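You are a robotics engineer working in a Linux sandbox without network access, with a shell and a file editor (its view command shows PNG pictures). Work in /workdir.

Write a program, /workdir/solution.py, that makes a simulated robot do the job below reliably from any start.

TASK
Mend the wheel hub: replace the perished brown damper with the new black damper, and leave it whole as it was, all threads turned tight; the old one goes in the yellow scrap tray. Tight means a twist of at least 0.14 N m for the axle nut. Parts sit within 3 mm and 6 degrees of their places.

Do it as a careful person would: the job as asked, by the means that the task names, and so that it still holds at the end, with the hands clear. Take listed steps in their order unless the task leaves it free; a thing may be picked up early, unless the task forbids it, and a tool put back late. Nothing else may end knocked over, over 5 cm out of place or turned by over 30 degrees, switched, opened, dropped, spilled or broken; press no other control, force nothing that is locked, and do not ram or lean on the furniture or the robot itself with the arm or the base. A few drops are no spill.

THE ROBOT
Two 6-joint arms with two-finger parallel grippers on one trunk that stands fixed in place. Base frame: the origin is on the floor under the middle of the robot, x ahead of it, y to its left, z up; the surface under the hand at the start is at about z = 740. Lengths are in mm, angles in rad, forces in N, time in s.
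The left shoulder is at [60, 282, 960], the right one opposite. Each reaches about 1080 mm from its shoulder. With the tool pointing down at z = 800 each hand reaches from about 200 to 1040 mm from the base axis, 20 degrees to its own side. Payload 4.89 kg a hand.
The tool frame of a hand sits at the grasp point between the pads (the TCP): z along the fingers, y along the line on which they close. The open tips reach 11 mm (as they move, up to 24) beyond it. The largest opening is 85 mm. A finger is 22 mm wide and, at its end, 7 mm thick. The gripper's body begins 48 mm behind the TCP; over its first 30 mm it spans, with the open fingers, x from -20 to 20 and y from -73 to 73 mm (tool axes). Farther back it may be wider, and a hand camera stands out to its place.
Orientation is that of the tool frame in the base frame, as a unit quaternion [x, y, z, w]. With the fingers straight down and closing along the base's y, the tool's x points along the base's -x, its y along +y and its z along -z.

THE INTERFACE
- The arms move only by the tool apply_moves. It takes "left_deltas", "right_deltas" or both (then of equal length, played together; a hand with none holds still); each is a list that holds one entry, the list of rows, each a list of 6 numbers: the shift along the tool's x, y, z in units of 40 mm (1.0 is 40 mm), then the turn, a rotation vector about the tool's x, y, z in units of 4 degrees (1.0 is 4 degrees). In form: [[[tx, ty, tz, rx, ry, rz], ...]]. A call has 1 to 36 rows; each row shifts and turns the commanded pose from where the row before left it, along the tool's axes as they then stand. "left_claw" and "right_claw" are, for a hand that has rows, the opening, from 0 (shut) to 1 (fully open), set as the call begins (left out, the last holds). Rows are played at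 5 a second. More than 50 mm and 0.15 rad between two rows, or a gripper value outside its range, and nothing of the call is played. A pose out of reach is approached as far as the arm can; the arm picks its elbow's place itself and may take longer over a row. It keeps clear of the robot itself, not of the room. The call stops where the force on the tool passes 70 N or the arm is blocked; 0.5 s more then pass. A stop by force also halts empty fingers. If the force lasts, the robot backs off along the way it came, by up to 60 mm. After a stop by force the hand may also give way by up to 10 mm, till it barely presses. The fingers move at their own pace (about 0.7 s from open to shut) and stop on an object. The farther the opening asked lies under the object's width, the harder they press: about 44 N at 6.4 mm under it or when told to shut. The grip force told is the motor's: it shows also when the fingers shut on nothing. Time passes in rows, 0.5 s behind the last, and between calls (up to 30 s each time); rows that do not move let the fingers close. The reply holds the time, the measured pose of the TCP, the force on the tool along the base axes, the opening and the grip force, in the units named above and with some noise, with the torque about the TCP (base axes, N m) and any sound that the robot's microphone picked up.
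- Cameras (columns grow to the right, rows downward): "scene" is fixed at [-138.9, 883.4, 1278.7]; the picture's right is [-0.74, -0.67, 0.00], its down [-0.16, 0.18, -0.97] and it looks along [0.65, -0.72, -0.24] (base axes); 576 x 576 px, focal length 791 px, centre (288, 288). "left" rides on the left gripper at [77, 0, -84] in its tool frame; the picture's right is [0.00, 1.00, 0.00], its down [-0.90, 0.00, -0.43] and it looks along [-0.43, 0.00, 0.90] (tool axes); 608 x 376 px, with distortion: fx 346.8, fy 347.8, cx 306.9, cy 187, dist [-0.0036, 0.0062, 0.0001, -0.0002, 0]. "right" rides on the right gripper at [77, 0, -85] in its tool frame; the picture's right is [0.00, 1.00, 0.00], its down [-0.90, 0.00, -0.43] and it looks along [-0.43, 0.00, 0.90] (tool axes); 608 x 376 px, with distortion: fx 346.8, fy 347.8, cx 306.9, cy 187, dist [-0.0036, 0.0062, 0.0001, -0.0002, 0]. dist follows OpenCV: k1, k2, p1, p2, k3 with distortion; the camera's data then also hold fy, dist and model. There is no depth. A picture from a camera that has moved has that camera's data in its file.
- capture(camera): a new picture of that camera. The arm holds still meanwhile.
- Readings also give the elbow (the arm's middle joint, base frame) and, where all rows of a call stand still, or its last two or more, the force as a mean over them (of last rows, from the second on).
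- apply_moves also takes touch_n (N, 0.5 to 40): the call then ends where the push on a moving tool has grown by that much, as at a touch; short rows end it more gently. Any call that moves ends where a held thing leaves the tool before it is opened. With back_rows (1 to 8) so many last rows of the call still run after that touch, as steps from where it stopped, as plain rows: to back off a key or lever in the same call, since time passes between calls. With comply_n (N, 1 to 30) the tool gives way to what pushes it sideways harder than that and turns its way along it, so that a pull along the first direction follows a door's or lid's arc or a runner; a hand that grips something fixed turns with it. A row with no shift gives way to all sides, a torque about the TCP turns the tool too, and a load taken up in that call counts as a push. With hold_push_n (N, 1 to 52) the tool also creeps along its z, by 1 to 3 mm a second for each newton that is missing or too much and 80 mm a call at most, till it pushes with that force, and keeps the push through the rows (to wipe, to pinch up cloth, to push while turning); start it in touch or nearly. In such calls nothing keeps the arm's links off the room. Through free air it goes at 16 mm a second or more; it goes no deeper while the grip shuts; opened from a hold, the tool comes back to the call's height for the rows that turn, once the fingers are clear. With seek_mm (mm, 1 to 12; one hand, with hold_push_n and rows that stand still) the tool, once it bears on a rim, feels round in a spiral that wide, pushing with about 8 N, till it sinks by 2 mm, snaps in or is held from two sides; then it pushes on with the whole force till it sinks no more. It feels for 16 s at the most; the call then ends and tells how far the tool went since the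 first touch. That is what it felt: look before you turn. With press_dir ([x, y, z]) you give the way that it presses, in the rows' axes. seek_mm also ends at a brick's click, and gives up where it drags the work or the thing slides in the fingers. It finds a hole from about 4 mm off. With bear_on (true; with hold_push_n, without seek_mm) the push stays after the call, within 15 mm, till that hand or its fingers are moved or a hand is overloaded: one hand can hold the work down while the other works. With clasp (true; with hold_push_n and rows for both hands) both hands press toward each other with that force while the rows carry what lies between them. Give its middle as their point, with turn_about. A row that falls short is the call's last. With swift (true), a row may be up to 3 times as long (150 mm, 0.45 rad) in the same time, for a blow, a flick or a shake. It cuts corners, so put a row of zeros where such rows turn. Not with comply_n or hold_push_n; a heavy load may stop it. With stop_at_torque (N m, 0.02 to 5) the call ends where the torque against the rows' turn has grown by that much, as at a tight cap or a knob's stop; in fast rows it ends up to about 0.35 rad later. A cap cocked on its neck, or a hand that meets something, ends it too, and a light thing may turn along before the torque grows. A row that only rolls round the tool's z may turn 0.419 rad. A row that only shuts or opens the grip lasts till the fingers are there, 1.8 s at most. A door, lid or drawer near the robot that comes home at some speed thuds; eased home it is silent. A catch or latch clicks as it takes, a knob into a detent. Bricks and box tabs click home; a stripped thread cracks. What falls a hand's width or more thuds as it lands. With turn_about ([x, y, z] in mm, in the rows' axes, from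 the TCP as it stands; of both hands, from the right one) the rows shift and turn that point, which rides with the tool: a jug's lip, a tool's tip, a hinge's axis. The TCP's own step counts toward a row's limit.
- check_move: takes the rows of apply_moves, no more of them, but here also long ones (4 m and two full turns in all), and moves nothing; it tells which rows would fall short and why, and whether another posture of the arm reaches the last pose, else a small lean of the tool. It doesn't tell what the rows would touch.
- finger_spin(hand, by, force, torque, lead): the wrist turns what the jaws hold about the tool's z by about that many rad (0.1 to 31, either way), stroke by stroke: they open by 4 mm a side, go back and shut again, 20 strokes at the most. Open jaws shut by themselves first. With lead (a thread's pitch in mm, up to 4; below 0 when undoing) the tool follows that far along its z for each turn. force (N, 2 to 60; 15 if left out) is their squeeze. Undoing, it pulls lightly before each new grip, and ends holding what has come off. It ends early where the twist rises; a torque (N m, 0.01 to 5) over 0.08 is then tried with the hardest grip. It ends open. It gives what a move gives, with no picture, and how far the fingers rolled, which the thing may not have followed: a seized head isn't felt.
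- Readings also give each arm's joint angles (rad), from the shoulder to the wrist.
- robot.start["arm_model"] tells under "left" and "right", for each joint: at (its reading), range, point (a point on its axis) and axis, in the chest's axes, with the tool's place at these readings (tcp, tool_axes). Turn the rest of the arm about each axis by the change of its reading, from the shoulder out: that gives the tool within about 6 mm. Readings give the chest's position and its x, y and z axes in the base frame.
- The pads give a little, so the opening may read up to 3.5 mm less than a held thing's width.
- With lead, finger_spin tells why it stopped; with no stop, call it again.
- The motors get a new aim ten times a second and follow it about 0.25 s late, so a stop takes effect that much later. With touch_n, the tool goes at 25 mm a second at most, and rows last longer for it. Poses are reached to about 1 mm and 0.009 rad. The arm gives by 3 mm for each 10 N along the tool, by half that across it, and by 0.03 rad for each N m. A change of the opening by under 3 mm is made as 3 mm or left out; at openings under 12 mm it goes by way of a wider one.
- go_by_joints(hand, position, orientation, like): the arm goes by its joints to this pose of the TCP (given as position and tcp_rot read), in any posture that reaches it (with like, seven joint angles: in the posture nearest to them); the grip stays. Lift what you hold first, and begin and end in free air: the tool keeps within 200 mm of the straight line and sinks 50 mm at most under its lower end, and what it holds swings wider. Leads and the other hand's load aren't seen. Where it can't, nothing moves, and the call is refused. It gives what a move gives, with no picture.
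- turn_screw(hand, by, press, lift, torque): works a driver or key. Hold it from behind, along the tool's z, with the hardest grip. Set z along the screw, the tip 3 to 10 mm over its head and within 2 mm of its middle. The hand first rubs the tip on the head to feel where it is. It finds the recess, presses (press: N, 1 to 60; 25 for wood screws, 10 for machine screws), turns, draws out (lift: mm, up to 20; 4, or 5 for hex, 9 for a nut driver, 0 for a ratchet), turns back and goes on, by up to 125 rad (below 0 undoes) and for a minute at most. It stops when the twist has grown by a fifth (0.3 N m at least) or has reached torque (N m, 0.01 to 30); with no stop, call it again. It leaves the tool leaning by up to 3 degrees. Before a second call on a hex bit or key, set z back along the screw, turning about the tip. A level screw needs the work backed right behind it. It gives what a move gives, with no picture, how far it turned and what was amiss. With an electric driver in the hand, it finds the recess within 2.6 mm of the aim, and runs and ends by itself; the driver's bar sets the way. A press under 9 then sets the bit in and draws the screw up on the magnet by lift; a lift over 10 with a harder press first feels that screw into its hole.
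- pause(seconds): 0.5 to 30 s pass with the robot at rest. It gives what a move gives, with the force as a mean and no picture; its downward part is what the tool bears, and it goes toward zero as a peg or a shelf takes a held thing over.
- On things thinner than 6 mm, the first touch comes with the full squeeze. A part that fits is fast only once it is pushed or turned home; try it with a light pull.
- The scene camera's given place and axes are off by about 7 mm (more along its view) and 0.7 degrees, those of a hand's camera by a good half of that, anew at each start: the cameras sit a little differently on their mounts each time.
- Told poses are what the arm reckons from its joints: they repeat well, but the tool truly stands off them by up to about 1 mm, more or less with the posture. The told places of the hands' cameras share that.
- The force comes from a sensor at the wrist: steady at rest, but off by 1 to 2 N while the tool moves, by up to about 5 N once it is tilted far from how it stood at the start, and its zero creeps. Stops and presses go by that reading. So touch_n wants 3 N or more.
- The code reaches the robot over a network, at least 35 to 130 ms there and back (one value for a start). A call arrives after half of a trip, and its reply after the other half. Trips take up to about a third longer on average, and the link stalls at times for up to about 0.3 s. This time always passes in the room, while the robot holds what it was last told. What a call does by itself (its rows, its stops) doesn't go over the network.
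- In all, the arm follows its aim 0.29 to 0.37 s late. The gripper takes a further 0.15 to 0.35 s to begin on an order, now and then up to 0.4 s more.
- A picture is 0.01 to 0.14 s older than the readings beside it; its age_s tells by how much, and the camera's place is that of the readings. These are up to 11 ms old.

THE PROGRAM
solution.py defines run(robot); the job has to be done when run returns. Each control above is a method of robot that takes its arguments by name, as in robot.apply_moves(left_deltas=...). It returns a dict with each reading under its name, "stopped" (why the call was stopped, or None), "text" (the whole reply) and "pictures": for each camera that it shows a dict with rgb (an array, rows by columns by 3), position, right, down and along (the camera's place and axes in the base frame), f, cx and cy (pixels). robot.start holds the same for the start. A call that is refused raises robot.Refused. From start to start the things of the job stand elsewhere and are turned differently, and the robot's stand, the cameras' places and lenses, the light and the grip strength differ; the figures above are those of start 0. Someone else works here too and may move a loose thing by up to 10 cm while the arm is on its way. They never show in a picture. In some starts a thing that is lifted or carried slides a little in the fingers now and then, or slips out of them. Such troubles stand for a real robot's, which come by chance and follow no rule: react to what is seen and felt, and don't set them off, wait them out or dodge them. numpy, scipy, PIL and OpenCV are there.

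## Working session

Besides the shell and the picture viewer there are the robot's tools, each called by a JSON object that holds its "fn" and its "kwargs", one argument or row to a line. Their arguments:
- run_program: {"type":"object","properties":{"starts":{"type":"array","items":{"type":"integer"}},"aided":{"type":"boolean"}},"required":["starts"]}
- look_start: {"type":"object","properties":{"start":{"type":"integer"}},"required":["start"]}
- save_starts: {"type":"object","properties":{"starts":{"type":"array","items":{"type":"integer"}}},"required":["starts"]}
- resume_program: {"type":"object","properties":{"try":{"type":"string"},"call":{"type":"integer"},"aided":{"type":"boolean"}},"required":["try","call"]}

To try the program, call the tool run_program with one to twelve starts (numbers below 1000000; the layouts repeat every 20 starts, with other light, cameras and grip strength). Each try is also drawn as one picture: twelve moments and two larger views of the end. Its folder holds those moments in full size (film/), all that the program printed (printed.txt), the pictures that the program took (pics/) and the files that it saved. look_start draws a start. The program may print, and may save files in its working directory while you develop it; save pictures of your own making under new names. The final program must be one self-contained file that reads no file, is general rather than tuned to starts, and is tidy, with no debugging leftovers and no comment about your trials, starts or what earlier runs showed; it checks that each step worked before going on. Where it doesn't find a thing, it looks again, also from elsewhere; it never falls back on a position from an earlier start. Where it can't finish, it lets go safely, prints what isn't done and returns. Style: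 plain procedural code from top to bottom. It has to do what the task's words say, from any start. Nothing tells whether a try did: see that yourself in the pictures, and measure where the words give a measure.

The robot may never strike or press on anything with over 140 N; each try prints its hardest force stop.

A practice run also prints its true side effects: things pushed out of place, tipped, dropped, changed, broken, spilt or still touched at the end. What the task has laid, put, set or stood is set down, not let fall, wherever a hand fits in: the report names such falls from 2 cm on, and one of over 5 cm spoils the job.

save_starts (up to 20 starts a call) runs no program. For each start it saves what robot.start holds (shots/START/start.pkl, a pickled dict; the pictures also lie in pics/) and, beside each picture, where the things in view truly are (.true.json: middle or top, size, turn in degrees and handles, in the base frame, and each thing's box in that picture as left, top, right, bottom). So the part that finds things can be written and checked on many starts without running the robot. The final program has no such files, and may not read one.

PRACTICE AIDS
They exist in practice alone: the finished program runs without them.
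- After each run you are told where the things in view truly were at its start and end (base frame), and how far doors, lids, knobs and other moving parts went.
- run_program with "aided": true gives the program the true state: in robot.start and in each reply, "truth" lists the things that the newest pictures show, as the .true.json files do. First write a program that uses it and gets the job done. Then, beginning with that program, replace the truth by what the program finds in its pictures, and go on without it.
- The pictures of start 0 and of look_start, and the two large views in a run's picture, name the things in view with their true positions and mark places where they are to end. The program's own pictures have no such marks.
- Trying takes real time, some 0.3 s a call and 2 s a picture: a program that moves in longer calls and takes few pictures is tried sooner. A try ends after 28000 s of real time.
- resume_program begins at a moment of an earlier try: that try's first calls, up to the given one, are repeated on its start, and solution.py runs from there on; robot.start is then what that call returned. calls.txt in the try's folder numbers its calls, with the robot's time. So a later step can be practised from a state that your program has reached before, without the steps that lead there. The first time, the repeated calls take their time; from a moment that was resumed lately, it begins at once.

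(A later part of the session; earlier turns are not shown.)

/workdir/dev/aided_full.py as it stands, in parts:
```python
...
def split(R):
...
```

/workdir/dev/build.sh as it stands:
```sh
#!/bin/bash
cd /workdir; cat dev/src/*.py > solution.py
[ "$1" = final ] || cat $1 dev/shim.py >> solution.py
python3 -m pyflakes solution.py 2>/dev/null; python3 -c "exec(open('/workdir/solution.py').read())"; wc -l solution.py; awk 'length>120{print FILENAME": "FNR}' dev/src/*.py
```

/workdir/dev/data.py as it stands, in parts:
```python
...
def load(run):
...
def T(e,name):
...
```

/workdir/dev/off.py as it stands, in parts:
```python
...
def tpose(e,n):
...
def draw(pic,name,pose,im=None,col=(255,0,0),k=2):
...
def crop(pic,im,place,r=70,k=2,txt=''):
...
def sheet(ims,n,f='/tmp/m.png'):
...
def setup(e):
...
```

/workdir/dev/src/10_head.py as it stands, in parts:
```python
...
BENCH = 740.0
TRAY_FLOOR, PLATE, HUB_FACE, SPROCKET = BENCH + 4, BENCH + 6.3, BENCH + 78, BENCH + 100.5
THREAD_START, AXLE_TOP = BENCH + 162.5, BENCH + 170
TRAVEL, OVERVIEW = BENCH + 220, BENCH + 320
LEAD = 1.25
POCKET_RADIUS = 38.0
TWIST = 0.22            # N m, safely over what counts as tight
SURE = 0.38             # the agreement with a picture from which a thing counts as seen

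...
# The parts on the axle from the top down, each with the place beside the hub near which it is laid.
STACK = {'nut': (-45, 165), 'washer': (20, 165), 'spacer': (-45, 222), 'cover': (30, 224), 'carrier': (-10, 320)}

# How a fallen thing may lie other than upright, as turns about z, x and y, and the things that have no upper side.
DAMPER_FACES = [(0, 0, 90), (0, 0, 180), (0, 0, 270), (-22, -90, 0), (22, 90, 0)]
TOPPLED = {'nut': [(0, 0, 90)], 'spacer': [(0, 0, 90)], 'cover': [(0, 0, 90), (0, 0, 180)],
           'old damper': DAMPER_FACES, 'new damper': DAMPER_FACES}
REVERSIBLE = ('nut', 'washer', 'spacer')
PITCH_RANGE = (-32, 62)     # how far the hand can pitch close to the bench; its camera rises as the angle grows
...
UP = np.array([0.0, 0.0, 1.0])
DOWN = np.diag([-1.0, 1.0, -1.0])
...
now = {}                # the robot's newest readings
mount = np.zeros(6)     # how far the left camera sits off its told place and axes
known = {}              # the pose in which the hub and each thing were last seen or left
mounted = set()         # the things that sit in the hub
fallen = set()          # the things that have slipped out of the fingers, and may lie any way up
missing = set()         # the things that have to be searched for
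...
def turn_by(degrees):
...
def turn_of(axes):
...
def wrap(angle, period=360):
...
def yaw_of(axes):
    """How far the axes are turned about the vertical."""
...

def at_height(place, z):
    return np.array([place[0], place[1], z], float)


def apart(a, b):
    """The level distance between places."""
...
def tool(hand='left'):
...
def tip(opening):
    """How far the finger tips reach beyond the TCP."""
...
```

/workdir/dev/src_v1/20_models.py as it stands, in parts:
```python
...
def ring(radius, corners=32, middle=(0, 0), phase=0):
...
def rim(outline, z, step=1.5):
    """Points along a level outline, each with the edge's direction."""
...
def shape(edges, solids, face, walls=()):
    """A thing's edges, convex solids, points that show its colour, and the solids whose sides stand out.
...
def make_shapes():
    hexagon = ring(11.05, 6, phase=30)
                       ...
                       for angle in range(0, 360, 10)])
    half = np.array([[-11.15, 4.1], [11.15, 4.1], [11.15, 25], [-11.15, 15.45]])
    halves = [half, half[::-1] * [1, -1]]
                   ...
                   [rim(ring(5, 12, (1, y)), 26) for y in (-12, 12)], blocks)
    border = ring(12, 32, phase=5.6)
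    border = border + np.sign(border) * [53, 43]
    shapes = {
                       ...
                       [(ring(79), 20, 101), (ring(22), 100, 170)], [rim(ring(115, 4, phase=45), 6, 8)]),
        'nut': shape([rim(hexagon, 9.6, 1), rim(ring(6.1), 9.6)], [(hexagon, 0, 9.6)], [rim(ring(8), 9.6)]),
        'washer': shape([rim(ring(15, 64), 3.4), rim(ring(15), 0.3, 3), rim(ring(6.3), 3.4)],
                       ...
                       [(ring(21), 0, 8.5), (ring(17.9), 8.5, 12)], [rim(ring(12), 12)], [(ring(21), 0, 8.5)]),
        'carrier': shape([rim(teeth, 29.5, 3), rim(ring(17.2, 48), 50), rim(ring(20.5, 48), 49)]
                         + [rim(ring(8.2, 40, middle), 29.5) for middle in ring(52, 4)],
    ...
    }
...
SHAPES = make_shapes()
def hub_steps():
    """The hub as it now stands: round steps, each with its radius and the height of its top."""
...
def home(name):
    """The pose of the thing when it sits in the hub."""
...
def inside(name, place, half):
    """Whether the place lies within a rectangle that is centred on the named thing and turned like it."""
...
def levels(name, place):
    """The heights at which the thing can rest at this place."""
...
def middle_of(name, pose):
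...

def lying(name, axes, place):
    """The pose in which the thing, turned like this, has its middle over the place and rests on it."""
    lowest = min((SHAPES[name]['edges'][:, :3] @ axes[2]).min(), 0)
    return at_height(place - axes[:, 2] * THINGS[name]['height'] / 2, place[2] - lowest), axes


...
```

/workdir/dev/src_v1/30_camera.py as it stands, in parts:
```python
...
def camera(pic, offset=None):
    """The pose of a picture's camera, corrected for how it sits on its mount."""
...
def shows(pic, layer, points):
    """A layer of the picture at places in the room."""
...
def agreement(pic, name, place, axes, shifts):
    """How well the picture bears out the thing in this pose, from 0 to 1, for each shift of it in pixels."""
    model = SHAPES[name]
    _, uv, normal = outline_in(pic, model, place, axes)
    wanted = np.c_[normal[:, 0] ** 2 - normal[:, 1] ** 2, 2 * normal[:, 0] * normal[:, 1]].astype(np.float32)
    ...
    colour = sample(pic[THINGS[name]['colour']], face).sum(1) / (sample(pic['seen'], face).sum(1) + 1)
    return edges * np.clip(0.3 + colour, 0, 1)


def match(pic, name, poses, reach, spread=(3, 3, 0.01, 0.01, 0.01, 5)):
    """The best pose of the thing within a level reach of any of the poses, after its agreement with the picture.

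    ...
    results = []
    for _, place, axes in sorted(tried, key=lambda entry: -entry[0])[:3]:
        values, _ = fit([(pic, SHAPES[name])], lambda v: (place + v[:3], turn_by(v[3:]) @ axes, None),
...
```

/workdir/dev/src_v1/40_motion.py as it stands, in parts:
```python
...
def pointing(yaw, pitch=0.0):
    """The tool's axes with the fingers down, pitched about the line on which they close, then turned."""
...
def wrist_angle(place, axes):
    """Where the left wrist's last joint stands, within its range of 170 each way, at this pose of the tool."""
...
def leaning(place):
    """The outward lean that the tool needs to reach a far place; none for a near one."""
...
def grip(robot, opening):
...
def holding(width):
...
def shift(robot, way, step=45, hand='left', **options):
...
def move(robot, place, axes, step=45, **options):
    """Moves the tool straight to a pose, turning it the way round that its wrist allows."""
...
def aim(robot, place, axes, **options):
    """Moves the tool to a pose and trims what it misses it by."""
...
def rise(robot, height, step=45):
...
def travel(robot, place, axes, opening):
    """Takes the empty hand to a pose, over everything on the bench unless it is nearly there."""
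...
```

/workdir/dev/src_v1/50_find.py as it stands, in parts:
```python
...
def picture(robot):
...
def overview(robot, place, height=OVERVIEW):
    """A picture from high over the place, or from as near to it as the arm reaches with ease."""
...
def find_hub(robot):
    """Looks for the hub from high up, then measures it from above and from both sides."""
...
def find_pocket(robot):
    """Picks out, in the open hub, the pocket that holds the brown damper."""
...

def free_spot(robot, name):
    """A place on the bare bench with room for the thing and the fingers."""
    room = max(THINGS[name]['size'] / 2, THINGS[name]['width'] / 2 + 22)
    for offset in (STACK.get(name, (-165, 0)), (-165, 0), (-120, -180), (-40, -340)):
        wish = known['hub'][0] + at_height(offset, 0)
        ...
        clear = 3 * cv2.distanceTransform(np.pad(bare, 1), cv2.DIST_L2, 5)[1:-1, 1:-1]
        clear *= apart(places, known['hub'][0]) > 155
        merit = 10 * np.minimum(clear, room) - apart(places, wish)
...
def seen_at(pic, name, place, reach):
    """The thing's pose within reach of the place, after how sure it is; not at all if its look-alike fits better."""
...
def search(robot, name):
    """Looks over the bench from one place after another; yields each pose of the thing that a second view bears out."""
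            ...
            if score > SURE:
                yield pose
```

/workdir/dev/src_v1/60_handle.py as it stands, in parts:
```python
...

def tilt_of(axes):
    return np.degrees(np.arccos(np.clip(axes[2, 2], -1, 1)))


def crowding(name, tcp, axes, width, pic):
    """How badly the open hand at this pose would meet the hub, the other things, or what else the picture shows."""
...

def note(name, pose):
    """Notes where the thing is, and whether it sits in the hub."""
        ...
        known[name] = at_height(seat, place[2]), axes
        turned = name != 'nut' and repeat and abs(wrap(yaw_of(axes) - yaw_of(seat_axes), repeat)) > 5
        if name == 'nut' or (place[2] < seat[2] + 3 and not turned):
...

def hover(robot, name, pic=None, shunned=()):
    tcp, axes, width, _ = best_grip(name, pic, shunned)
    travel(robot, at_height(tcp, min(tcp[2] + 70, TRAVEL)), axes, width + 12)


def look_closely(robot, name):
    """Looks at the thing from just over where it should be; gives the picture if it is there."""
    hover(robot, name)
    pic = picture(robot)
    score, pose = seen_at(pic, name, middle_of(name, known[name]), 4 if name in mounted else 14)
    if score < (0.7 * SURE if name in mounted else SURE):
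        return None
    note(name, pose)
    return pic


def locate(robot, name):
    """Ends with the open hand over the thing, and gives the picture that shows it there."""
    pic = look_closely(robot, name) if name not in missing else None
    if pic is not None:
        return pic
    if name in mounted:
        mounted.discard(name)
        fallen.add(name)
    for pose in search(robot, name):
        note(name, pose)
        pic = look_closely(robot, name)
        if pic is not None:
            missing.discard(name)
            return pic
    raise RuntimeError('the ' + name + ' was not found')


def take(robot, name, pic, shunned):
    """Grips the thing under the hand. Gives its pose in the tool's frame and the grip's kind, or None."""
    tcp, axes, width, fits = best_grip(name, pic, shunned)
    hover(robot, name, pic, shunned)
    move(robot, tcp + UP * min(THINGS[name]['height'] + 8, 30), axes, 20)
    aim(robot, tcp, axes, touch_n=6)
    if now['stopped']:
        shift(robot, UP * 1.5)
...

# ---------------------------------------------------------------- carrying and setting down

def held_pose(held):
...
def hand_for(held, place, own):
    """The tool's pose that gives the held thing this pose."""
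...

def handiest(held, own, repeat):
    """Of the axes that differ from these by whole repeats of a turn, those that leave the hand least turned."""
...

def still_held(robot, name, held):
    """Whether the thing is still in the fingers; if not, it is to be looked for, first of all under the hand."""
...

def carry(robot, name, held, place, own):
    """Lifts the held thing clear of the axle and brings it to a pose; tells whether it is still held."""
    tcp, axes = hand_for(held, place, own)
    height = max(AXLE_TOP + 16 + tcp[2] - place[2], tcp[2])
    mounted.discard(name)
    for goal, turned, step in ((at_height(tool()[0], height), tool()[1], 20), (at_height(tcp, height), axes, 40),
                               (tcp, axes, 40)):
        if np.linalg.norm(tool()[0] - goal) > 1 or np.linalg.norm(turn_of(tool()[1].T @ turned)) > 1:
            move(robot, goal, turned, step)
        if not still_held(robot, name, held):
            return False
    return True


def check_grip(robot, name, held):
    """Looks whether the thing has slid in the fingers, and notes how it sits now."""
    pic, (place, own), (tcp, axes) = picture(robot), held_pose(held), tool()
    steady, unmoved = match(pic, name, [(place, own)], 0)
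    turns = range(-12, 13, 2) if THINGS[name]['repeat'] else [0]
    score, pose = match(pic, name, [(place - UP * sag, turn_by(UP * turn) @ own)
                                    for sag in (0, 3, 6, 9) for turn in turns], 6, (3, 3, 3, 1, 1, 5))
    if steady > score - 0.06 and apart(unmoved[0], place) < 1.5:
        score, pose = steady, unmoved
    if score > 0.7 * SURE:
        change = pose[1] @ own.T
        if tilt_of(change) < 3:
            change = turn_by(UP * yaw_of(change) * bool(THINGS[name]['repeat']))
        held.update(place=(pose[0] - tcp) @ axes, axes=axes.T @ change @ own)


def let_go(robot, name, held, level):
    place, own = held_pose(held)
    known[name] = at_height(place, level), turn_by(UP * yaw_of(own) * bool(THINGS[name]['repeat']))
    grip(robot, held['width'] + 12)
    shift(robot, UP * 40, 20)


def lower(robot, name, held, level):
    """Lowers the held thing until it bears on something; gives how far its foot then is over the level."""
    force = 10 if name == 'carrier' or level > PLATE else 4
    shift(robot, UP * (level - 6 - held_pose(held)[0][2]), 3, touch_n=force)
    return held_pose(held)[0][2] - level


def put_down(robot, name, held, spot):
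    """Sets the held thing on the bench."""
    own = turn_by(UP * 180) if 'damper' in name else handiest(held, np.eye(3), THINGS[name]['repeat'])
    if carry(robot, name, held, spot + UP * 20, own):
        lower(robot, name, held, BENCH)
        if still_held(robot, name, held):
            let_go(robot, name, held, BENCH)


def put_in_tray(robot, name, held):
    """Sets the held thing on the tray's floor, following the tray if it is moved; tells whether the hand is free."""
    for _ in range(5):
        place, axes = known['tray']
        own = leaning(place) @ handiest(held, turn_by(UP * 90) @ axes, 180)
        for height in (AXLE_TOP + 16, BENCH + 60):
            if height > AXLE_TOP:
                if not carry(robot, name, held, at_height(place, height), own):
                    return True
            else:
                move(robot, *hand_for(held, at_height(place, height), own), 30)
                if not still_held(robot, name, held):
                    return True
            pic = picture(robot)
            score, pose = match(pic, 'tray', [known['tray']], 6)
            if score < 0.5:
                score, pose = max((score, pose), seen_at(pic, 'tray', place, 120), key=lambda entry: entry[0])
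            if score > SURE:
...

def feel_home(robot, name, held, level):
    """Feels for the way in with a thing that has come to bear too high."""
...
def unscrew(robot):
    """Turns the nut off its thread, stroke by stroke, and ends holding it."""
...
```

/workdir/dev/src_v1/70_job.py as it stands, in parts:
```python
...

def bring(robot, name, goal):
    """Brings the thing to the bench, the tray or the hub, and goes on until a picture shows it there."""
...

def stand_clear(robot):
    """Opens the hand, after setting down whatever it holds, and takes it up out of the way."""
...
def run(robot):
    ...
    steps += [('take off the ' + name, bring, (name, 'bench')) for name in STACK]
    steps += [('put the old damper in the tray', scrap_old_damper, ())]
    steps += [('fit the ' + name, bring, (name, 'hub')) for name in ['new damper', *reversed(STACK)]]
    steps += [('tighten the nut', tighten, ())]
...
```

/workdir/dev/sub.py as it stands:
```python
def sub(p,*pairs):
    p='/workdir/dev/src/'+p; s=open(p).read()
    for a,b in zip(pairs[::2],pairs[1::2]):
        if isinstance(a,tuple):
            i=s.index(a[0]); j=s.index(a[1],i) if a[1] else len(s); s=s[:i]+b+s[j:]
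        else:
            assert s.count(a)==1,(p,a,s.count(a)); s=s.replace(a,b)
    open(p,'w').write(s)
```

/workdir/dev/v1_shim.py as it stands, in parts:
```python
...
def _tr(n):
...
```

```bash
cd /workdir && cat > dev/e1.py <<'E'
from sub import sub
import re
sub('10_head.py','def at_height(','''def tilt_of(axes):
    return np.degrees(np.arccos(np.clip(axes[2, 2], -1, 1)))


def at_height(''','POCKET_RADIUS = 38.0\n','POCKET_RADIUS = 38.0\nLEAFLET = 100.0         # how far behind the axle the leaflet begins to slope up\n')
sub('20_models.py',
("    half = np.array([[-11.15","    border = ring"),'''    foot, body, top = ([(np.array([[-x, slot], [x, slot], [x, long], [-x, short]]) * [1, side])[::side]
                        for side in (1, -1)]
                       for x, slot, short, long in ((11.1, 4.5, 16, 25.3), (12, 4.4, 16.3, 26), (11.2, 6.1, 15.4, 25)))
    web = np.array([[-11, -5], [11, -5], [11, 5], [-11, 5]])
    blocks = [(outline, 3, 23) for outline in body]
    damper = shape([rim(np.vstack([foot[0][2:], foot[1][:2]]), 0), rim(web, 5)] + [rim(outline, 26) for outline in top]
                   + [rim(outline, 23, 6) for outline in body],
                   blocks + [(outline, 0, 26) for outline in top] + [(web * [1, 3], 0, 3), (web, 0, 5)],
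                   [rim(ring(5, 12, (1, y)), 20) for y in (-12, 12)], blocks)
''',
("        'nut': shape(","        'carrier': shape("),'''        'nut': shape([rim(hexagon, 9.6, 1), rim(hexagon, 0, 2), rim(ring(6.1), 9.6)],
                     [(hexagon, 0, 9.6)], [rim(ring(8), 6)], [(hexagon, 0, 9.6)]),
        'washer': shape([rim(ring(15, 64), 3.4), rim(ring(15), 0.3, 3), rim(ring(6.3), 3.4)],
                        [(ring(15), 0.3, 3.4)], [rim(ring(12), 3.7)]),
        'spacer': shape([rim(ring(10.8, 48), 17.4), rim(ring(11, 24), 0.6, 3), rim(ring(6.4), 17.4)],
                        [(ring(11), 0.6, 17.4)], [rim(ring(8.5), 14)], [(ring(11), 0.6, 17.4)]),
        'cover': shape([rim(ring(21, 64), 0), rim(ring(21), 8.5, 4), rim(ring(17.9, 64), 12), rim(ring(6.3), 12),
                        rim(ring(6.3), 0)],
                       [(ring(21), 0, 8.5), (ring(17.9), 8.5, 12)], [rim(ring(12), 8)], [(ring(21), 0, 8.5)]),
''',
("def lying(",None),'''def lowest(name, pose):
    """The height of the thing's lowest point."""
    foot = 0 if name == 'carrier' or tilt_of(pose[1]) < 1 else np.inf
    return pose[0][2] + min((SHAPES[name]['edges'][:, :3] @ pose[1][2]).min(), foot)


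def lying(name, axes, place):
    """The pose in which the thing, turned like this, has its middle over the place and rests on it."""
    z = place[2] - lowest(name, (np.zeros(3), axes))
    return at_height(place - axes[:, 2] * THINGS[name]['height'] / 2, z), axes


def resting_poses(name, place):
    """Every way in which the thing may lie at this place."""
    ways = [turn_by(UP * yaw) for yaw in range(0, max(THINGS[name]['repeat'], 1), 2 if name == 'carrier' else 10)]
    if name in fallen and apart(place, known['hub'][0]) > 8:
        ways += [turn_by(UP * yaw) @ Rotation.from_euler('zxy', way, degrees=True).as_matrix()
                 for way in TOPPLED.get(name, []) for yaw in range(0, 360, 10)]
    return [lying(name, axes, at_height(place, z)) for z in levels(name, place) for axes in ways]


'''.replace("""    foot = 0 if name == 'carrier' or tilt_of(pose[1]) < 1 else np.inf\n""","").replace(".min(), foot)",".min(), 0)"))
sub('60_handle.py',
('def tilt_of','def note('),'''def crowding(name, tcp, axes, width, pic=None):
    """How badly the open hand at this pose would meet the hub, the other things, or what else the picture shows."""
    end, half, hub = tip(width), width / 2 + 6, known['hub'][0]
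    tips = np.array([[x, side * (half + y), end] for x in (-12, 0, 12) for y in (0, 8, 15) for side in (-1, 1)])
    body = [[x, y, end - 42] for x in (-21, 0, 21) for y in (-74, -60, -45, 45, 60, 74)]
    body += [[x, y, -46] for x in (-21, 0, 21) for y in range(-40, 41, 10)]
    body += [[x, y, -72] for x in (60, 80, 100) for y in (-20, 0, 20)]
    body += [[x, y, z] for radius, z in ((38, -85), (42, -130), (60, -200)) for x, y in ring(radius, 8)]
    points = tcp + np.vstack([tips, body]) @ axes.T
    blocks = [(hub, radius, top) for radius, top in hub_steps()]
    blocks += [(known[other][0], THINGS[other]['size'] / 2, known[other][0][2] + THINGS[other]['height'])
               for other in THINGS if other in known and other != name and other not in mounted]
    met = sum(((apart(points, middle) < radius + 3) & (points[:, 2] < top)).any() for middle, radius, top in blocks)
    met += ((points[len(tips):] - hub) @ [1, 0, -1] > LEAFLET).any()
    if pic is None or lowest(name, known[name]) > BENCH + 2:
        return 3 * met
    under = (tcp + tips @ axes.T) * [1, 1, 0] + UP * BENCH
    return 3 * met + 3 * max((shows(pic, 'seen', under) - shows(pic, 'green', under)).mean() - 0.15, 0)


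def righting(name, up):
    """The pitch that brings a thing with this up in the tool's axes nearest to upright, and the tilt that is left."""
    period = 180 if name in REVERSIBLE else 360
    pitch = wrap(np.degrees(np.arctan2(up[0], -up[2])) - 30, period) + 30
    return np.clip(pitch, *PITCH_RANGE), abs(pitch - np.clip(pitch, *PITCH_RANGE))


def grip_point(name, ahead, width, axes):
    """Where the TCP goes to grip the thing with the tool turned like this, its finger tips just off the ground."""
    thing, (place, own) = THINGS[name], known[name]
    tips = place + own @ [ahead, 0, thing['bite'] + 4 if tilt_of(own) < 45 else thing['height'] / 2] + 4 * axes[:, 2]
    slope = axes[2, 0] + 1e-6
    lack = max(lowest(name, known[name]) + 0.6 + 11 * abs(slope) + (width / 2 + 13) * abs(axes[2, 1]) - tips[2], 0)
    slide = np.clip(lack / slope, -8, 8) * (abs(slope) > 0.2)
    return tips + slide * axes[:, 0] + UP * (lack - slide * slope) - tip(width) * axes[:, 2]


def best_grip(name, pic=None, shunned=()):
    """The tool's pose and the width for taking the thing as it lies, and whether it can be fitted in that grip."""
    thing, (place, own) = THINGS[name], known[name]
    if 'damper' in name:
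        options = [(180, 8, 50, 0), (0, 8, 50, 0.8), (90, 0, 23, 2), (-90, 0, 23, 2)]
    elif name == 'nut':
        options = [(turn, 0, 19, 0) if turn % 60 else (turn, 0, 22, 1) for turn in range(0, 360, 30)]
    else:
        options = [(turn, 0, thing['width'], 0) for turn in range(0, 360, 15)]
    grips = []
    for turn, ahead, width, awkward in options:
        across = own @ pointing(turn)[:, 1]
        level = np.cross(UP, across) + 1e-6
        level /= np.linalg.norm(level)
        for pitch in (0,) if name in mounted else (0, PITCH_RANGE[0], 20, 40):
            axes = leaning(place) @ np.c_[level, across, np.cross(level, across)] @ turn_by([0, pitch, 0])
            tcp = grip_point(name, ahead, width, axes)
            fits = width == thing['width'] and tilt_of(axes @ DOWN) < 3 and tilt_of(own) < 3
            if name == 'new damper':
                fits = fits and abs(wrist_angle(home(name)[0], home(name)[1] @ pointing(turn))) < 160
            cost = awkward + 1.5 * (not fits) + abs(yaw_of(axes @ DOWN)) / 200 + abs(pitch) / 60
            cost += 20 * across[2] ** 2 + (name != 'old damper') * righting(name, own[:, 2] @ axes)[1] / 25
            cost += 20 * (abs(wrist_angle(tcp, axes)) > 164 - abs(pitch) / 2) + crowding(name, tcp, axes, width, pic)
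            cost += 3 * sum(np.trace(axes.T @ other) > 2.7 for other in shunned)
            grips.append((cost, tcp, axes, width, fits))
    return min(grips, key=lambda entry: entry[0])[1:]


''',
('def hover(','# ---------------------------------------------------------------- carrying'),'''def hover(robot, name, pic=None, shunned=()):
    tcp, axes, width, _ = best_grip(name, pic, shunned)
    travel(robot, tcp - axes[:, 2] * min(70, TRAVEL - tcp[2]), axes, width + 12)


def perched(pic, name, pose):
    """The thing's pose near this one if it rests on something unknown, after how sure that is."""
    middle = middle_of(name, pose)
    ray = camera(pic)[0] - middle
    tilts = [turn_by([x, y, 0]) @ pose[1] for x, y in [(0, 0), *ring(12, 6), *ring(26, 10)]]
    poses = [(middle + ray * lift / ray[2] - axes[:, 2] * THINGS[name]['height'] / 2, axes)
             for lift in range(0, 20, 4) for axes in tilts]
    return match(pic, name, poses, 7, (3, 3, 2, 6, 6, 6))


def look_closely(robot, name):
    """Looks at the thing from just over where it should be; gives the picture if it is there."""
    hover(robot, name)
    pic = picture(robot)
    score, pose = seen_at(pic, name, middle_of(name, known[name]), 4 if name in mounted else 14)
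    if name in fallen and score > 0.4 * SURE and apart(pose[0], known['hub'][0]) > 8:
        other, elsewhere = perched(pic, name, pose)
        score, pose = max((score, pose), (other - 0.12, elsewhere), key=lambda entry: entry[0])
    if score < (0.7 * SURE if name in mounted else SURE):
        return None
    note(name, pose)
    return pic


def locate(robot, name):
    """Ends with the open hand over the thing, and gives the picture that shows it there."""
    pic = look_closely(robot, name) if name not in missing else None
    if pic is not None:
        return pic
    if name in mounted:
        mounted.discard(name)
        fallen.add(name)
    for _ in range(2):
        for pose in search(robot, name):
            note(name, pose)
            pic = look_closely(robot, name)
            if pic is not None:
                missing.discard(name)
                return pic
        fallen.add(name)
    raise RuntimeError('the ' + name + ' was not found')


def take(robot, name, pic, shunned):
    """Grips the thing under the hand. Gives its pose in the tool's frame and the grip's kind, or None."""
    tcp, axes, width, fits = best_grip(name, pic, shunned)
    hover(robot, name, pic, shunned)
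    move(robot, tcp - (min(THINGS[name]['height'] + 8, 30) if fits else 32) * axes[:, 2], axes, 20)
    aim(robot, tcp, axes, touch_n=6)
    if now['stopped']:
        shift(robot, UP * 1.5)
    if tool()[0][2] - tcp[2] > 0.6 * (THINGS[name]['height'] - THINGS[name]['bite']) + 1:
        shunned.append(axes)
        return None
    score, (place, own) = match(picture(robot), name, [known[name]], 2)
    if name in mounted:
        place, own = known[name]
    elif score < 0.7 * SURE or apart(place, known[name][0]) > (3 if fits else 5):
        return None
    grip(robot, 0)
    if not holding(width):
        grip(robot, width + 12)
        shunned.append(axes)
        return None
    if fits:
        fallen.discard(name)
    tcp, axes = tool()
    off_middle = (middle_of(name, (place, own)) - tcp) @ axes[:, 1]
    return dict(place=(place - tcp) @ axes - [0, off_middle, 0], axes=axes.T @ own, width=width, fits=fits)


''',
('def handiest(','def still_held'),'',
('def carry(','def check_grip'),'''def carry(robot, name, held, place, own):
    """Lifts the held thing clear of the axle and brings its foot to a place; tells whether it is still held."""
    tcp, axes = hand_for(held, *lying(name, own, place))
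    height = max(AXLE_TOP + 16 + tcp[2] - place[2], tcp[2])
    start, before = tool()
    back = start - 40 * before[:, 2] * (tilt_of(before @ DOWN) > 10)
    mounted.discard(name)
    for goal, turned, step in ((back, before, 20), (at_height(back, height), before, 20),
                               (at_height(tcp, height), axes, 30), (tcp, axes, 40)):
        if np.linalg.norm(tool()[0] - goal) > 1 or np.linalg.norm(turn_of(tool()[1].T @ turned)) > 1:
            move(robot, goal, turned, step)
        if not still_held(robot, name, held):
            return False
    return True


''',
('def let_go(','def feel_home'),'''def let_go(robot, name, held, level):
    pose = held_pose(held)
    yaw = yaw_of(pose[1]) if THINGS[name]['repeat'] else 0
    known[name] = at_height(middle_of(name, pose), level), turn_by(UP * yaw)
    grip(robot, held['width'] + 12)
    shift(robot, UP * 40, 20)


def lower(robot, name, held, level):
    """Lowers the held thing until it bears on something; gives how far it then is over the level."""
    force = 10 if name == 'carrier' or level > PLATE else 4
    shift(robot, UP * (level - 6 - lowest(name, held_pose(held))), 3, touch_n=force)
    return lowest(name, held_pose(held)) - level


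def put_down(robot, name, held, spot):
    """Sets the held thing on the bench, as nearly upright as the hand can pitch."""
    pitch = righting(name, held['axes'][:, 2])[0]
    ways = [pointing(yaw, pitch) @ held['axes'] for yaw in ((90, -90) if abs(pitch) > 10 else (0, 60, -60))]
    own = min(ways, key=lambda way: crowding(name, *hand_for(held, *lying(name, way, spot)), held['width']))
    if carry(robot, name, held, spot + UP * (20 if held['fits'] else 45), own):
        lower(robot, name, held, BENCH)
        if still_held(robot, name, held):
            let_go(robot, name, held, BENCH)


def tray_is_there(robot):
    return match(picture(robot), 'tray', [known['tray']], 8)[0] > 0.85 * SURE


def put_in_tray(robot, name, held):
    """Sets the held thing on the tray's floor, following the tray if it is moved; tells whether the hand is free."""
    for _ in range(4):
        place, axes = known['tray']
        own = leaning(place) @ pointing(wrap(yaw_of(axes) + 90, 180)) @ held['axes']
        if not carry(robot, name, held, at_height(place, BENCH + 60), own):
            return True
        low = tray_is_there(robot) and lower(robot, name, held, TRAY_FLOOR) < 15
        if not still_held(robot, name, held):
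            return True
        if low and tray_is_there(robot):
            let_go(robot, name, held, TRAY_FLOOR)
            return True
        find_tray(robot)
    return False


def put_in_hub(robot, name, held):
    """Slides the held thing onto the axle or into its pocket; tells whether the hand is free."""
    (seat, axes), repeat = home(name), THINGS[name]['repeat']
    mouth = AXLE_TOP if name in STACK else HUB_FACE
    level = THREAD_START if name == 'nut' else seat[2]
    yaw, hand_yaw = yaw_of(held_pose(held)[1]), yaw_of(axes @ held['axes'].T @ DOWN)
    own = turn_by(UP * (yaw_of(axes) + wrap(hand_yaw, repeat) - hand_yaw if name in KEYED else yaw))
    for _ in range(3):
        if not carry(robot, name, held, at_height(seat, mouth + (16 if name in STACK else 24)), own):
            return True
        check_grip(robot, name, held)
        aim(robot, *hand_for(held, at_height(seat, mouth + 5), own), touch_n=6)
        if lower(robot, name, held, level) > 4 and holding(held['width']):
            feel_home(robot, name, held, level)
        if not still_held(robot, name, held):
            return True
        if held_pose(held)[0][2] < level + 4:
            let_go(robot, name, held, level)
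            note(name, (at_height(seat, level), known[name][1]))
            return True
    return False


''',"turned = name != 'nut' and repeat and abs","turned = name in KEYED and abs")
s=open('/workdir/dev/src/60_handle.py').read()
open('/workdir/dev/src/60_handle.py','w').write(re.sub(r'\bPITCH\b','LEAD',s))
sub('10_head.py',"'carrier': (-10, 320)}\n","'carrier': (-10, 320)}\nKEYED = ('carrier', 'old damper', 'new damper')     # these go in only when rightly turned\n")
sub('50_find.py',
'''def free_spot(robot, name):
    """A place on the bare bench with room for the thing and the fingers."""''','''def free_spot(robot, name, first=(-170, 30)):
    """A place on the bare bench with room for the thing and the fingers, by choice at this offset from the hub."""''',
"(STACK.get(name, (-165, 0)), (-165, 0), (-120, -180), (-40, -340))","(first, (-170, 0), (-120, -180), (-40, -340))",
"known['hub'][0]) > 155","known['hub'][0]) > 122 + room",
'''        rests = (on_bench or apart(place, hub) < 130 or inside('tray', place, (62, 52))) \\
            and place[2] > levels(name, place)[0] - 8
''','''        near = name in fallen and apart(place, hub) < 320 and place[0] < hub[0] + LEAFLET
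        rests = (on_bench or near or inside('tray', place, (62, 52))) and place[2] > levels(name, place)[0] - 8
''',
'''                yield pose
''','''                yield pose


def find_tray(robot):
    pose = next(search(robot, 'tray'), None)
    if pose is None:
        raise RuntimeError('the scrap tray was not found')
    known['tray'] = pose
''')
sub('70_job.py',('def bring(','def stand_clear'),'''def has_arrived(name, goal):
    place = middle_of(name, known[name])
    if goal == 'bench':
        return apart(place, known['hub'][0]) > 110 + THINGS[name]['size'] / 2 and tilt_of(known[name][1]) < 3
    return inside('tray', place, (58, 48)) if goal == 'tray' else name in mounted


def bring(robot, name, goal):
    """Brings the thing to the bench, the tray or the hub, and goes on until a picture shows it there.

    A thing that lies toppled or badly for the hand is first stood on a free place."""
    shunned, spots = [], {'bench': free_spot(robot, name, STACK[name])} if goal == 'bench' else {}
    for _ in range(16):
        pic = locate(robot, name)
        if has_arrived(name, goal):
            return
        stop = goal if goal == 'tray' or best_grip(name, pic, shunned)[3] else 'aside'
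        if stop == 'aside' and stop not in spots:
            spots[stop] = free_spot(robot, name)
            continue
        held = take(robot, name, pic, shunned)
        if held is None:
            shift(robot, -40 * tool()[1][:, 2], 20)
            continue
        if name == 'nut' and name in mounted:
            unscrew(robot)
        if stop in spots:
            put_down(robot, name, held, spots[stop])
        elif not (put_in_tray if goal == 'tray' else put_in_hub)(robot, name, held):
            put_down(robot, name, held, free_spot(robot, name))
        shunned.clear()
    raise RuntimeError('the ' + name + ' does not get to the ' + goal)


''',
"    steps += [('put the old damper in the tray', scrap_old_damper, ())]\n","""    steps += [('find the old damper', find_pocket, ()), ('find the tray', find_tray, ())]
    steps += [('put the old damper in the tray', bring, ('old damper', 'tray'))]
""")
E
cp -r dev/src /tmp/src_bak; (cd dev && python3 e1.py) && dev/build.sh
cat > dev/t_reg.py <<'E'
# regression of close looks on logged runs: scores, errors, and what happens if the thing counts as fallen
exec(open('/workdir/dev/off.py').read())
from multiprocessing import Pool
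def job(d):
    out=[]
    for e in load(d):
        n=e['name']
        if not e['tag'].split()[0].endswith(('look_closely','check_grip')): continue
        t=T(e,n)
        if t is None or 4<t['tilt']<176: continue
        pic=setup(e); tp=tpose(e,n)
        if 'check_grip' in e['tag']:
            s,p=match(pic,n,[(tp[0]-UP*g,tp[1]@turn_by(UP*(30 if n=='nut' and 0 else 0))) for g in (0,3,6)],6,(3,3,3,1,1,5)); out.append((n,'hand',np.r_[s,(p[0]-tp[0])@e['R'],0,0,0],d)); continue
        if apart(tp[0],known[n][0])>14: continue
        fallen.clear(); r=4 if n in mounted else 14
        s,p=seen_at(pic,n,middle_of(n,known[n]),r); fallen.add(n)
        s2,p2=seen_at(pic,n,middle_of(n,known[n]),r); s3=perched(pic,n,p2)[0] if apart(p[0],known['hub'][0])>8 else s2
        out.append((n,'hub' if n in mounted else 'bench',np.r_[s,p[0]-tp[0],s2-s,tilt_of(p2[1]),s3-s2],d))
    return out
if __name__=='__main__':
    cv2.setNumThreads(1)
    R=sum(Pool(4).map(job,sorted(glob.glob('/workdir/runs/%s_*'%sys.argv[1]))),[])
    for k in sorted({r[:2] for r in R}):
        A=np.array([r[2] for r in R if r[:2]==k]); print('%-17s'%' '.join(k),len(A),'s %.2f..%.2f'%(A[:,0].min(),A[:,0].max()),'e',A[:,1:4].mean(0).round(1),abs(A[:,1:4]).max(0).round(1),'topp',(A[:,5]>10).sum(),'perch+%.2f'%A[:,6].max())
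E
nproc; time OMP_NUM_THREADS=1 python3 dev/t_reg.py '01[23]'
```

```text
1170 solution.py
2
carrier bench     29 s 0.61..0.70 e [-0.1  0.3  0. ] [2.  2.1 0. ] topp 0 perch+0.01
carrier hand      14 s 0.59..0.67 e [ 0.1  0.3 -0.5] [1.8 1.9 1. ] topp 0 perch+0.00
carrier hub       29 s 0.60..0.66 e [-0.2  0.4  0. ] [2.6 2.2 0. ] topp 0 perch+0.00
cover bench       29 s 0.68..0.76 e [-0.2  0.2  0. ] [2.3 1.7 0. ] topp 22 perch+0.02
cover hand        14 s 0.55..0.63 e [0.  0.4 0.1] [2.4 2.4 0.7] topp 0 perch+0.00
cover hub         28 s 0.45..0.67 e [-0.1  0.4  0. ] [2.2 2.3 0. ] topp 0 perch+0.00
new damper bench  17 s 0.61..0.75 e [-0.1  0.5 -0. ] [2.5 2.8 0. ] topp 2 perch+0.01
new damper hand   13 s 0.55..0.67 e [-2.3  0.1  2.8] [4.5 1.6 4.2] topp 0 perch+0.00
new damper hub    14 s 0.46..0.66 e [-0.2 -0.   0. ] [2.6 1.2 0. ] topp 0 perch+0.04
nut bench         30 s 0.65..0.74 e [-0.1  0.4  0. ] [1.9 2.1 0. ] topp 0 perch+0.08
nut hand          14 s 0.45..0.72 e [-0.4  0.1  0.7] [2.2 1.7 1.1] topp 0 perch+0.00
nut hub           43 s 0.64..0.82 e [-0.2  0.3 -0. ] [2.5 2.2 0.5] topp 0 perch+0.00
old damper bench  14 s 0.61..0.71 e [-0.   0.3 -0. ] [2.1 1.6 0. ] topp 0 perch+0.01
old damper hub    14 s 0.58..0.65 e [-0.2  0.2  0. ] [2.3 1.4 0. ] topp 0 perch+0.01
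spacer bench      29 s 0.66..0.76 e [-0.4  0.3 -0. ] [2.6 1.9 0. ] topp 0 perch+0.07
spacer hand       14 s 0.49..0.65 e [-0.1  0.5  0.4] [1.8 2.6 1.6] topp 0 perch+0.00
spacer hub        30 s 0.67..0.74 e [-0.4  0.2  0. ] [3.1 2.4 0. ] topp 0 perch+0.00
washer bench      34 s 0.82..0.85 e [-0.4  0.8 -0. ] [2.3 2.6 0. ] topp 0 perch+0.00
washer hand       14 s 0.69..0.78 e [-0.4  0.3  0.8] [2.2 2.3 2.1] topp 0 perch+0.00
washer hub        33 s 0.79..0.85 e [-0.2  0.4  0. ] [2.1 1.8 0. ] topp 0 perch+0.00
real	1m51.601s
user	3m39.558s
sys	0m0.756s
```

```bash
cd /workdir && cat > dev/t_d2.py <<'E'
exec(open('/workdir/dev/off.py').read())
ims=[]
L=load('/workdir/runs/013_start29')
for e in [e for e in L if e['name']=='new damper' and ('take' in e['tag'] or 'check_grip' in e['tag'])][1:3]:
    pic=setup(e); t=tpose(e,'new damper'); s,p=match(pic,'new damper',[t],3)
    for g in (-2,0,2,4): s2,p2=match(pic,'new damper',[(t[0]-UP*g,t[1])],5); print(g,'%.2f'%s2,p2[0]-t[0],end='; ')
    print(e['p'],t[0])
    ims.append(crop(pic,draw(pic,'new damper',p,k=4),middle_of('new damper',t),85,4)[100:-100])
for d in ('013_start29','013_start25'):
    e=[e for e in load('/workdir/runs/'+d) if e['name']=='cover' and 'look_closely' in e['tag']][1]
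    pic=setup(e); fallen.add('cover'); s,p=seen_at(pic,'cover',known['cover'][0],14); print(s,tilt_of(p[1]))
    ims.append(crop(pic,draw(pic,'cover',p,k=4),middle_of('cover',p),85,4)[100:-100])
sheet(ims,2)
E
python3 dev/t_d2.py
```

```text
-2 0.58 [-0.77  2.35  2.  ]; 0 0.74 [ 0.37  1.24 -0.  ]; 2 0.77 [ 1.54  0.1  -2.  ]; 4 0.66 [ 2.78 -0.75 -4.  ]; [ 586.7 -118.5  778.9] [ 592. -125.  740.]
-2 0.36 [ 0.77 -0.95  2.  ]; 0 0.46 [ 0.57  0.65 -0.  ]; 2 0.56 [ 0.39  2.31 -2.  ]; 4 0.61 [ 0.23  3.8  -4.  ]; [788.  -39.2 881.8] [788. -31. 842.]
0.7562325 179.99995521145442
0.7057705 179.99991979979197
```

View /tmp/m.png

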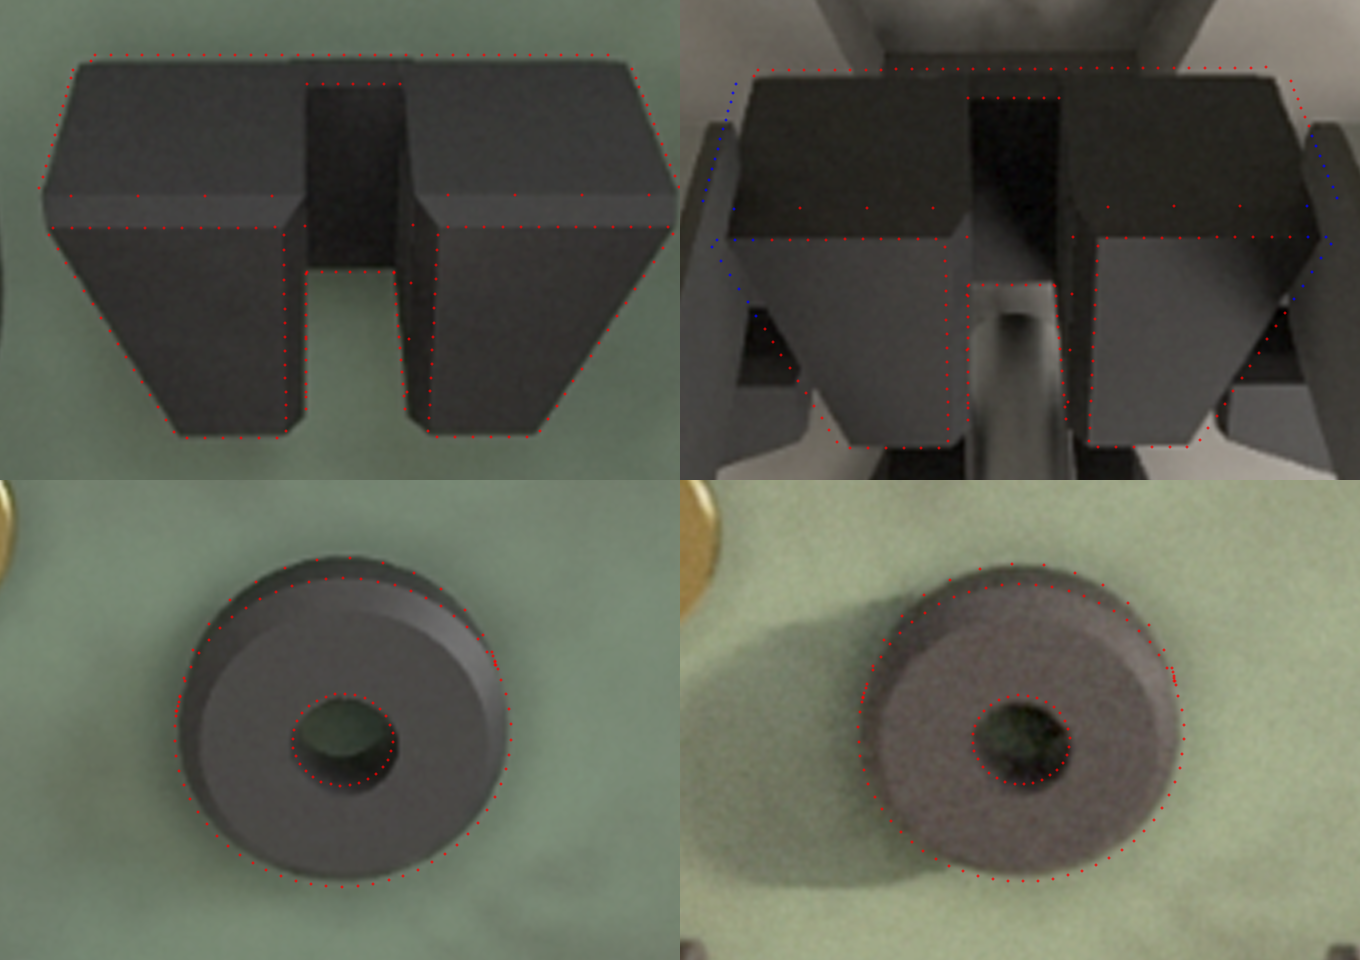

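```bash
cd /workdir && cat > dev/e2.py <<'E'
from sub import sub
sub('20_models.py','(11.1, 4.5, 16, 25.3), (12, 4.4, 16.3, 26)','(10.8, 4.5, 15.8, 25), (11.8, 4.4, 16, 25.6)',
'''                       for x, slot, short, long in ((''','''                       for x, slot, short, long in
                       ((''')
sub('30_camera.py',"    return edges * np.clip(0.3 + colour, 0, 1)\n","    return edges * np.clip(0.3 + colour, 0, 1) * (1 if tilt_of(axes) < 45 else 0.85)\n",
'''from 0 to 1, for each shift of it in pixels."""''','''from 0 to 1, for each shift of it in pixels.

    A toppled pose needs more proof than an upright one."""''',
"-entry[0])[:3]:","-entry[0])[:3 + len(poses) // 40]:")
sub('60_handle.py',("def check_grip","def let_go"),'''def check_grip(robot, name, held):
    """Looks whether the thing has slid in the fingers, and notes how it sits now."""
    pic, (place, own), (tcp, axes) = picture(robot), held_pose(held), tool()
    squash = np.array([1, now['left_gripper_width'] / 52 if 'damper' in name else 1, 1])
    steady, unmoved = match(pic, name, [(place, own * squash)], 0)
    turns = range(-12, 13, 2) if THINGS[name]['repeat'] else [0]
    score, pose = match(pic, name, [(place - UP * sag, turn_by(UP * turn) @ own * squash)
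                                    for sag in (0, 3, 6, 9) for turn in turns], 6, (3, 3, 3, 1, 1, 5))
    if steady > score - 0.06 and apart(unmoved[0], place) < 1.5:
        score, pose = steady, unmoved
    if score > 0.7 * SURE:
        change = pose[1] / squash @ own.T
        if tilt_of(change) < 3:
            change = turn_by(UP * yaw_of(change) * bool(THINGS[name]['repeat']))
        held.update(place=(pose[0] - tcp) @ axes, axes=axes.T @ change @ own)


''')
E
(cd dev && python3 e2.py); sed -i "s/tp\[1\]@turn_by(UP\*(30 if n=='nut' and 0 else 0))/tp[1]*[1,e['w']\/52 if 'damper' in n else 1,1]/; s/        t=T(e,n)/        if len(sys.argv)>2 and n not in sys.argv[2:]: continue\n        t=T(e,n)/" dev/t_reg.py; OMP_NUM_THREADS=1 python3 dev/t_reg.py '01[23]' cover 'new damper'
cat > dev/x_drop.py <<'E'
# ---- practice only: drop things on purpose and recover them
def _drop(robot,name,rng):
    global righting
    pic=locate(robot,name); keep=righting; wild=rng.random()<(.8 if name!='washer' else 0)
    if wild and name not in mounted and (name=='cover' or rng.random()<.5): righting=lambda n,up:(0,0 if up[0]<-.3 else 70)
    held=take(robot,name,pic,[]); righting=keep
    if held is None: shift(robot,UP*40); return False
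    hub=known['hub'][0]; w=np.array(STACK.get(name,(-110,-150)),float); w*=rng.uniform(130 if wild else 50,210)/np.linalg.norm(w)
    mounted.discard(name); rise(robot,TRAVEL)
    move(robot,at_height(hub[:2]+w,TRAVEL),pointing(90*np.sign(w[1]) if wild else 0,rng.uniform(45,78) if wild else 0))
    if wild and np.linalg.norm(w)>150: shift(robot,-UP*90)
    grip(robot,held['width']+20); still_held(robot,name,held); return True
def run(robot):
    for memory in (now, known, mounted, fallen, missing): memory.clear()
    mount[:]=0; missing.add('new damper'); now.update(robot.start)
    rng=np.random.default_rng(int(np.asarray(now['pictures']['left']['rgb']).sum()))
    shift(robot, [430, -520, 1180] - tool('right')[0], hand='right'); find_hub(robot)
    def trial(name,goal,n):
        for _ in range(n):
            t=now['t']
            try:
                if not _drop(robot,name,rng): continue
                t=now['t']; overview(robot,known[name][0]); a=_tr(name); c=len(_LOG)
                STACK.setdefault(name,(-120,-180)); bring(robot,name,goal); print('%.0f'%t,name[:3],'#%d'%c,a.split('] ')[-1],'>','%.0fs'%(now['t']-t),_tr(name).split(' ')[-1],end=' | ')
            except RuntimeError as e: print('%.0f'%t,'#%d'%c,a,'FAIL',e,end=' | '); stand_clear(robot); known.pop(name); break
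            finally:
                if 'damper' in name: STACK.pop(name,None)
    for name in list(STACK):
        bring(robot,name,'bench'); trial(name,'bench',{'carrier':0,'washer':1}.get(name,2))
    find_pocket(robot); find_tray(robot); trial('old damper','tray',1); trial('new damper','bench',2); _EV.clear()
E
dev/build.sh dev/x_drop.py
```

```text
cover bench       29 s 0.68..0.76 e [-0.2  0.2  0. ] [2.3 1.7 0. ] topp 0 perch+0.03
cover hand        14 s 0.55..0.63 e [0.  0.4 0.1] [2.4 2.4 0.7] topp 0 perch+0.00
cover hub         28 s 0.45..0.67 e [-0.1  0.4  0. ] [2.2 2.3 0. ] topp 0 perch+0.00
new damper bench  17 s 0.60..0.76 e [-0.2  0.6  0. ] [2.4 2.9 0. ] topp 0 perch+0.01
new damper hand   13 s 0.56..0.68 e [ 0.7  0.1 -0.6] [2.8 1.5 2. ] topp 0 perch+0.00
new damper hub    14 s 0.47..0.64 e [-0.2 -0.1  0. ] [2.6 1.2 0. ] topp 0 perch+0.02
1204 solution.py
```

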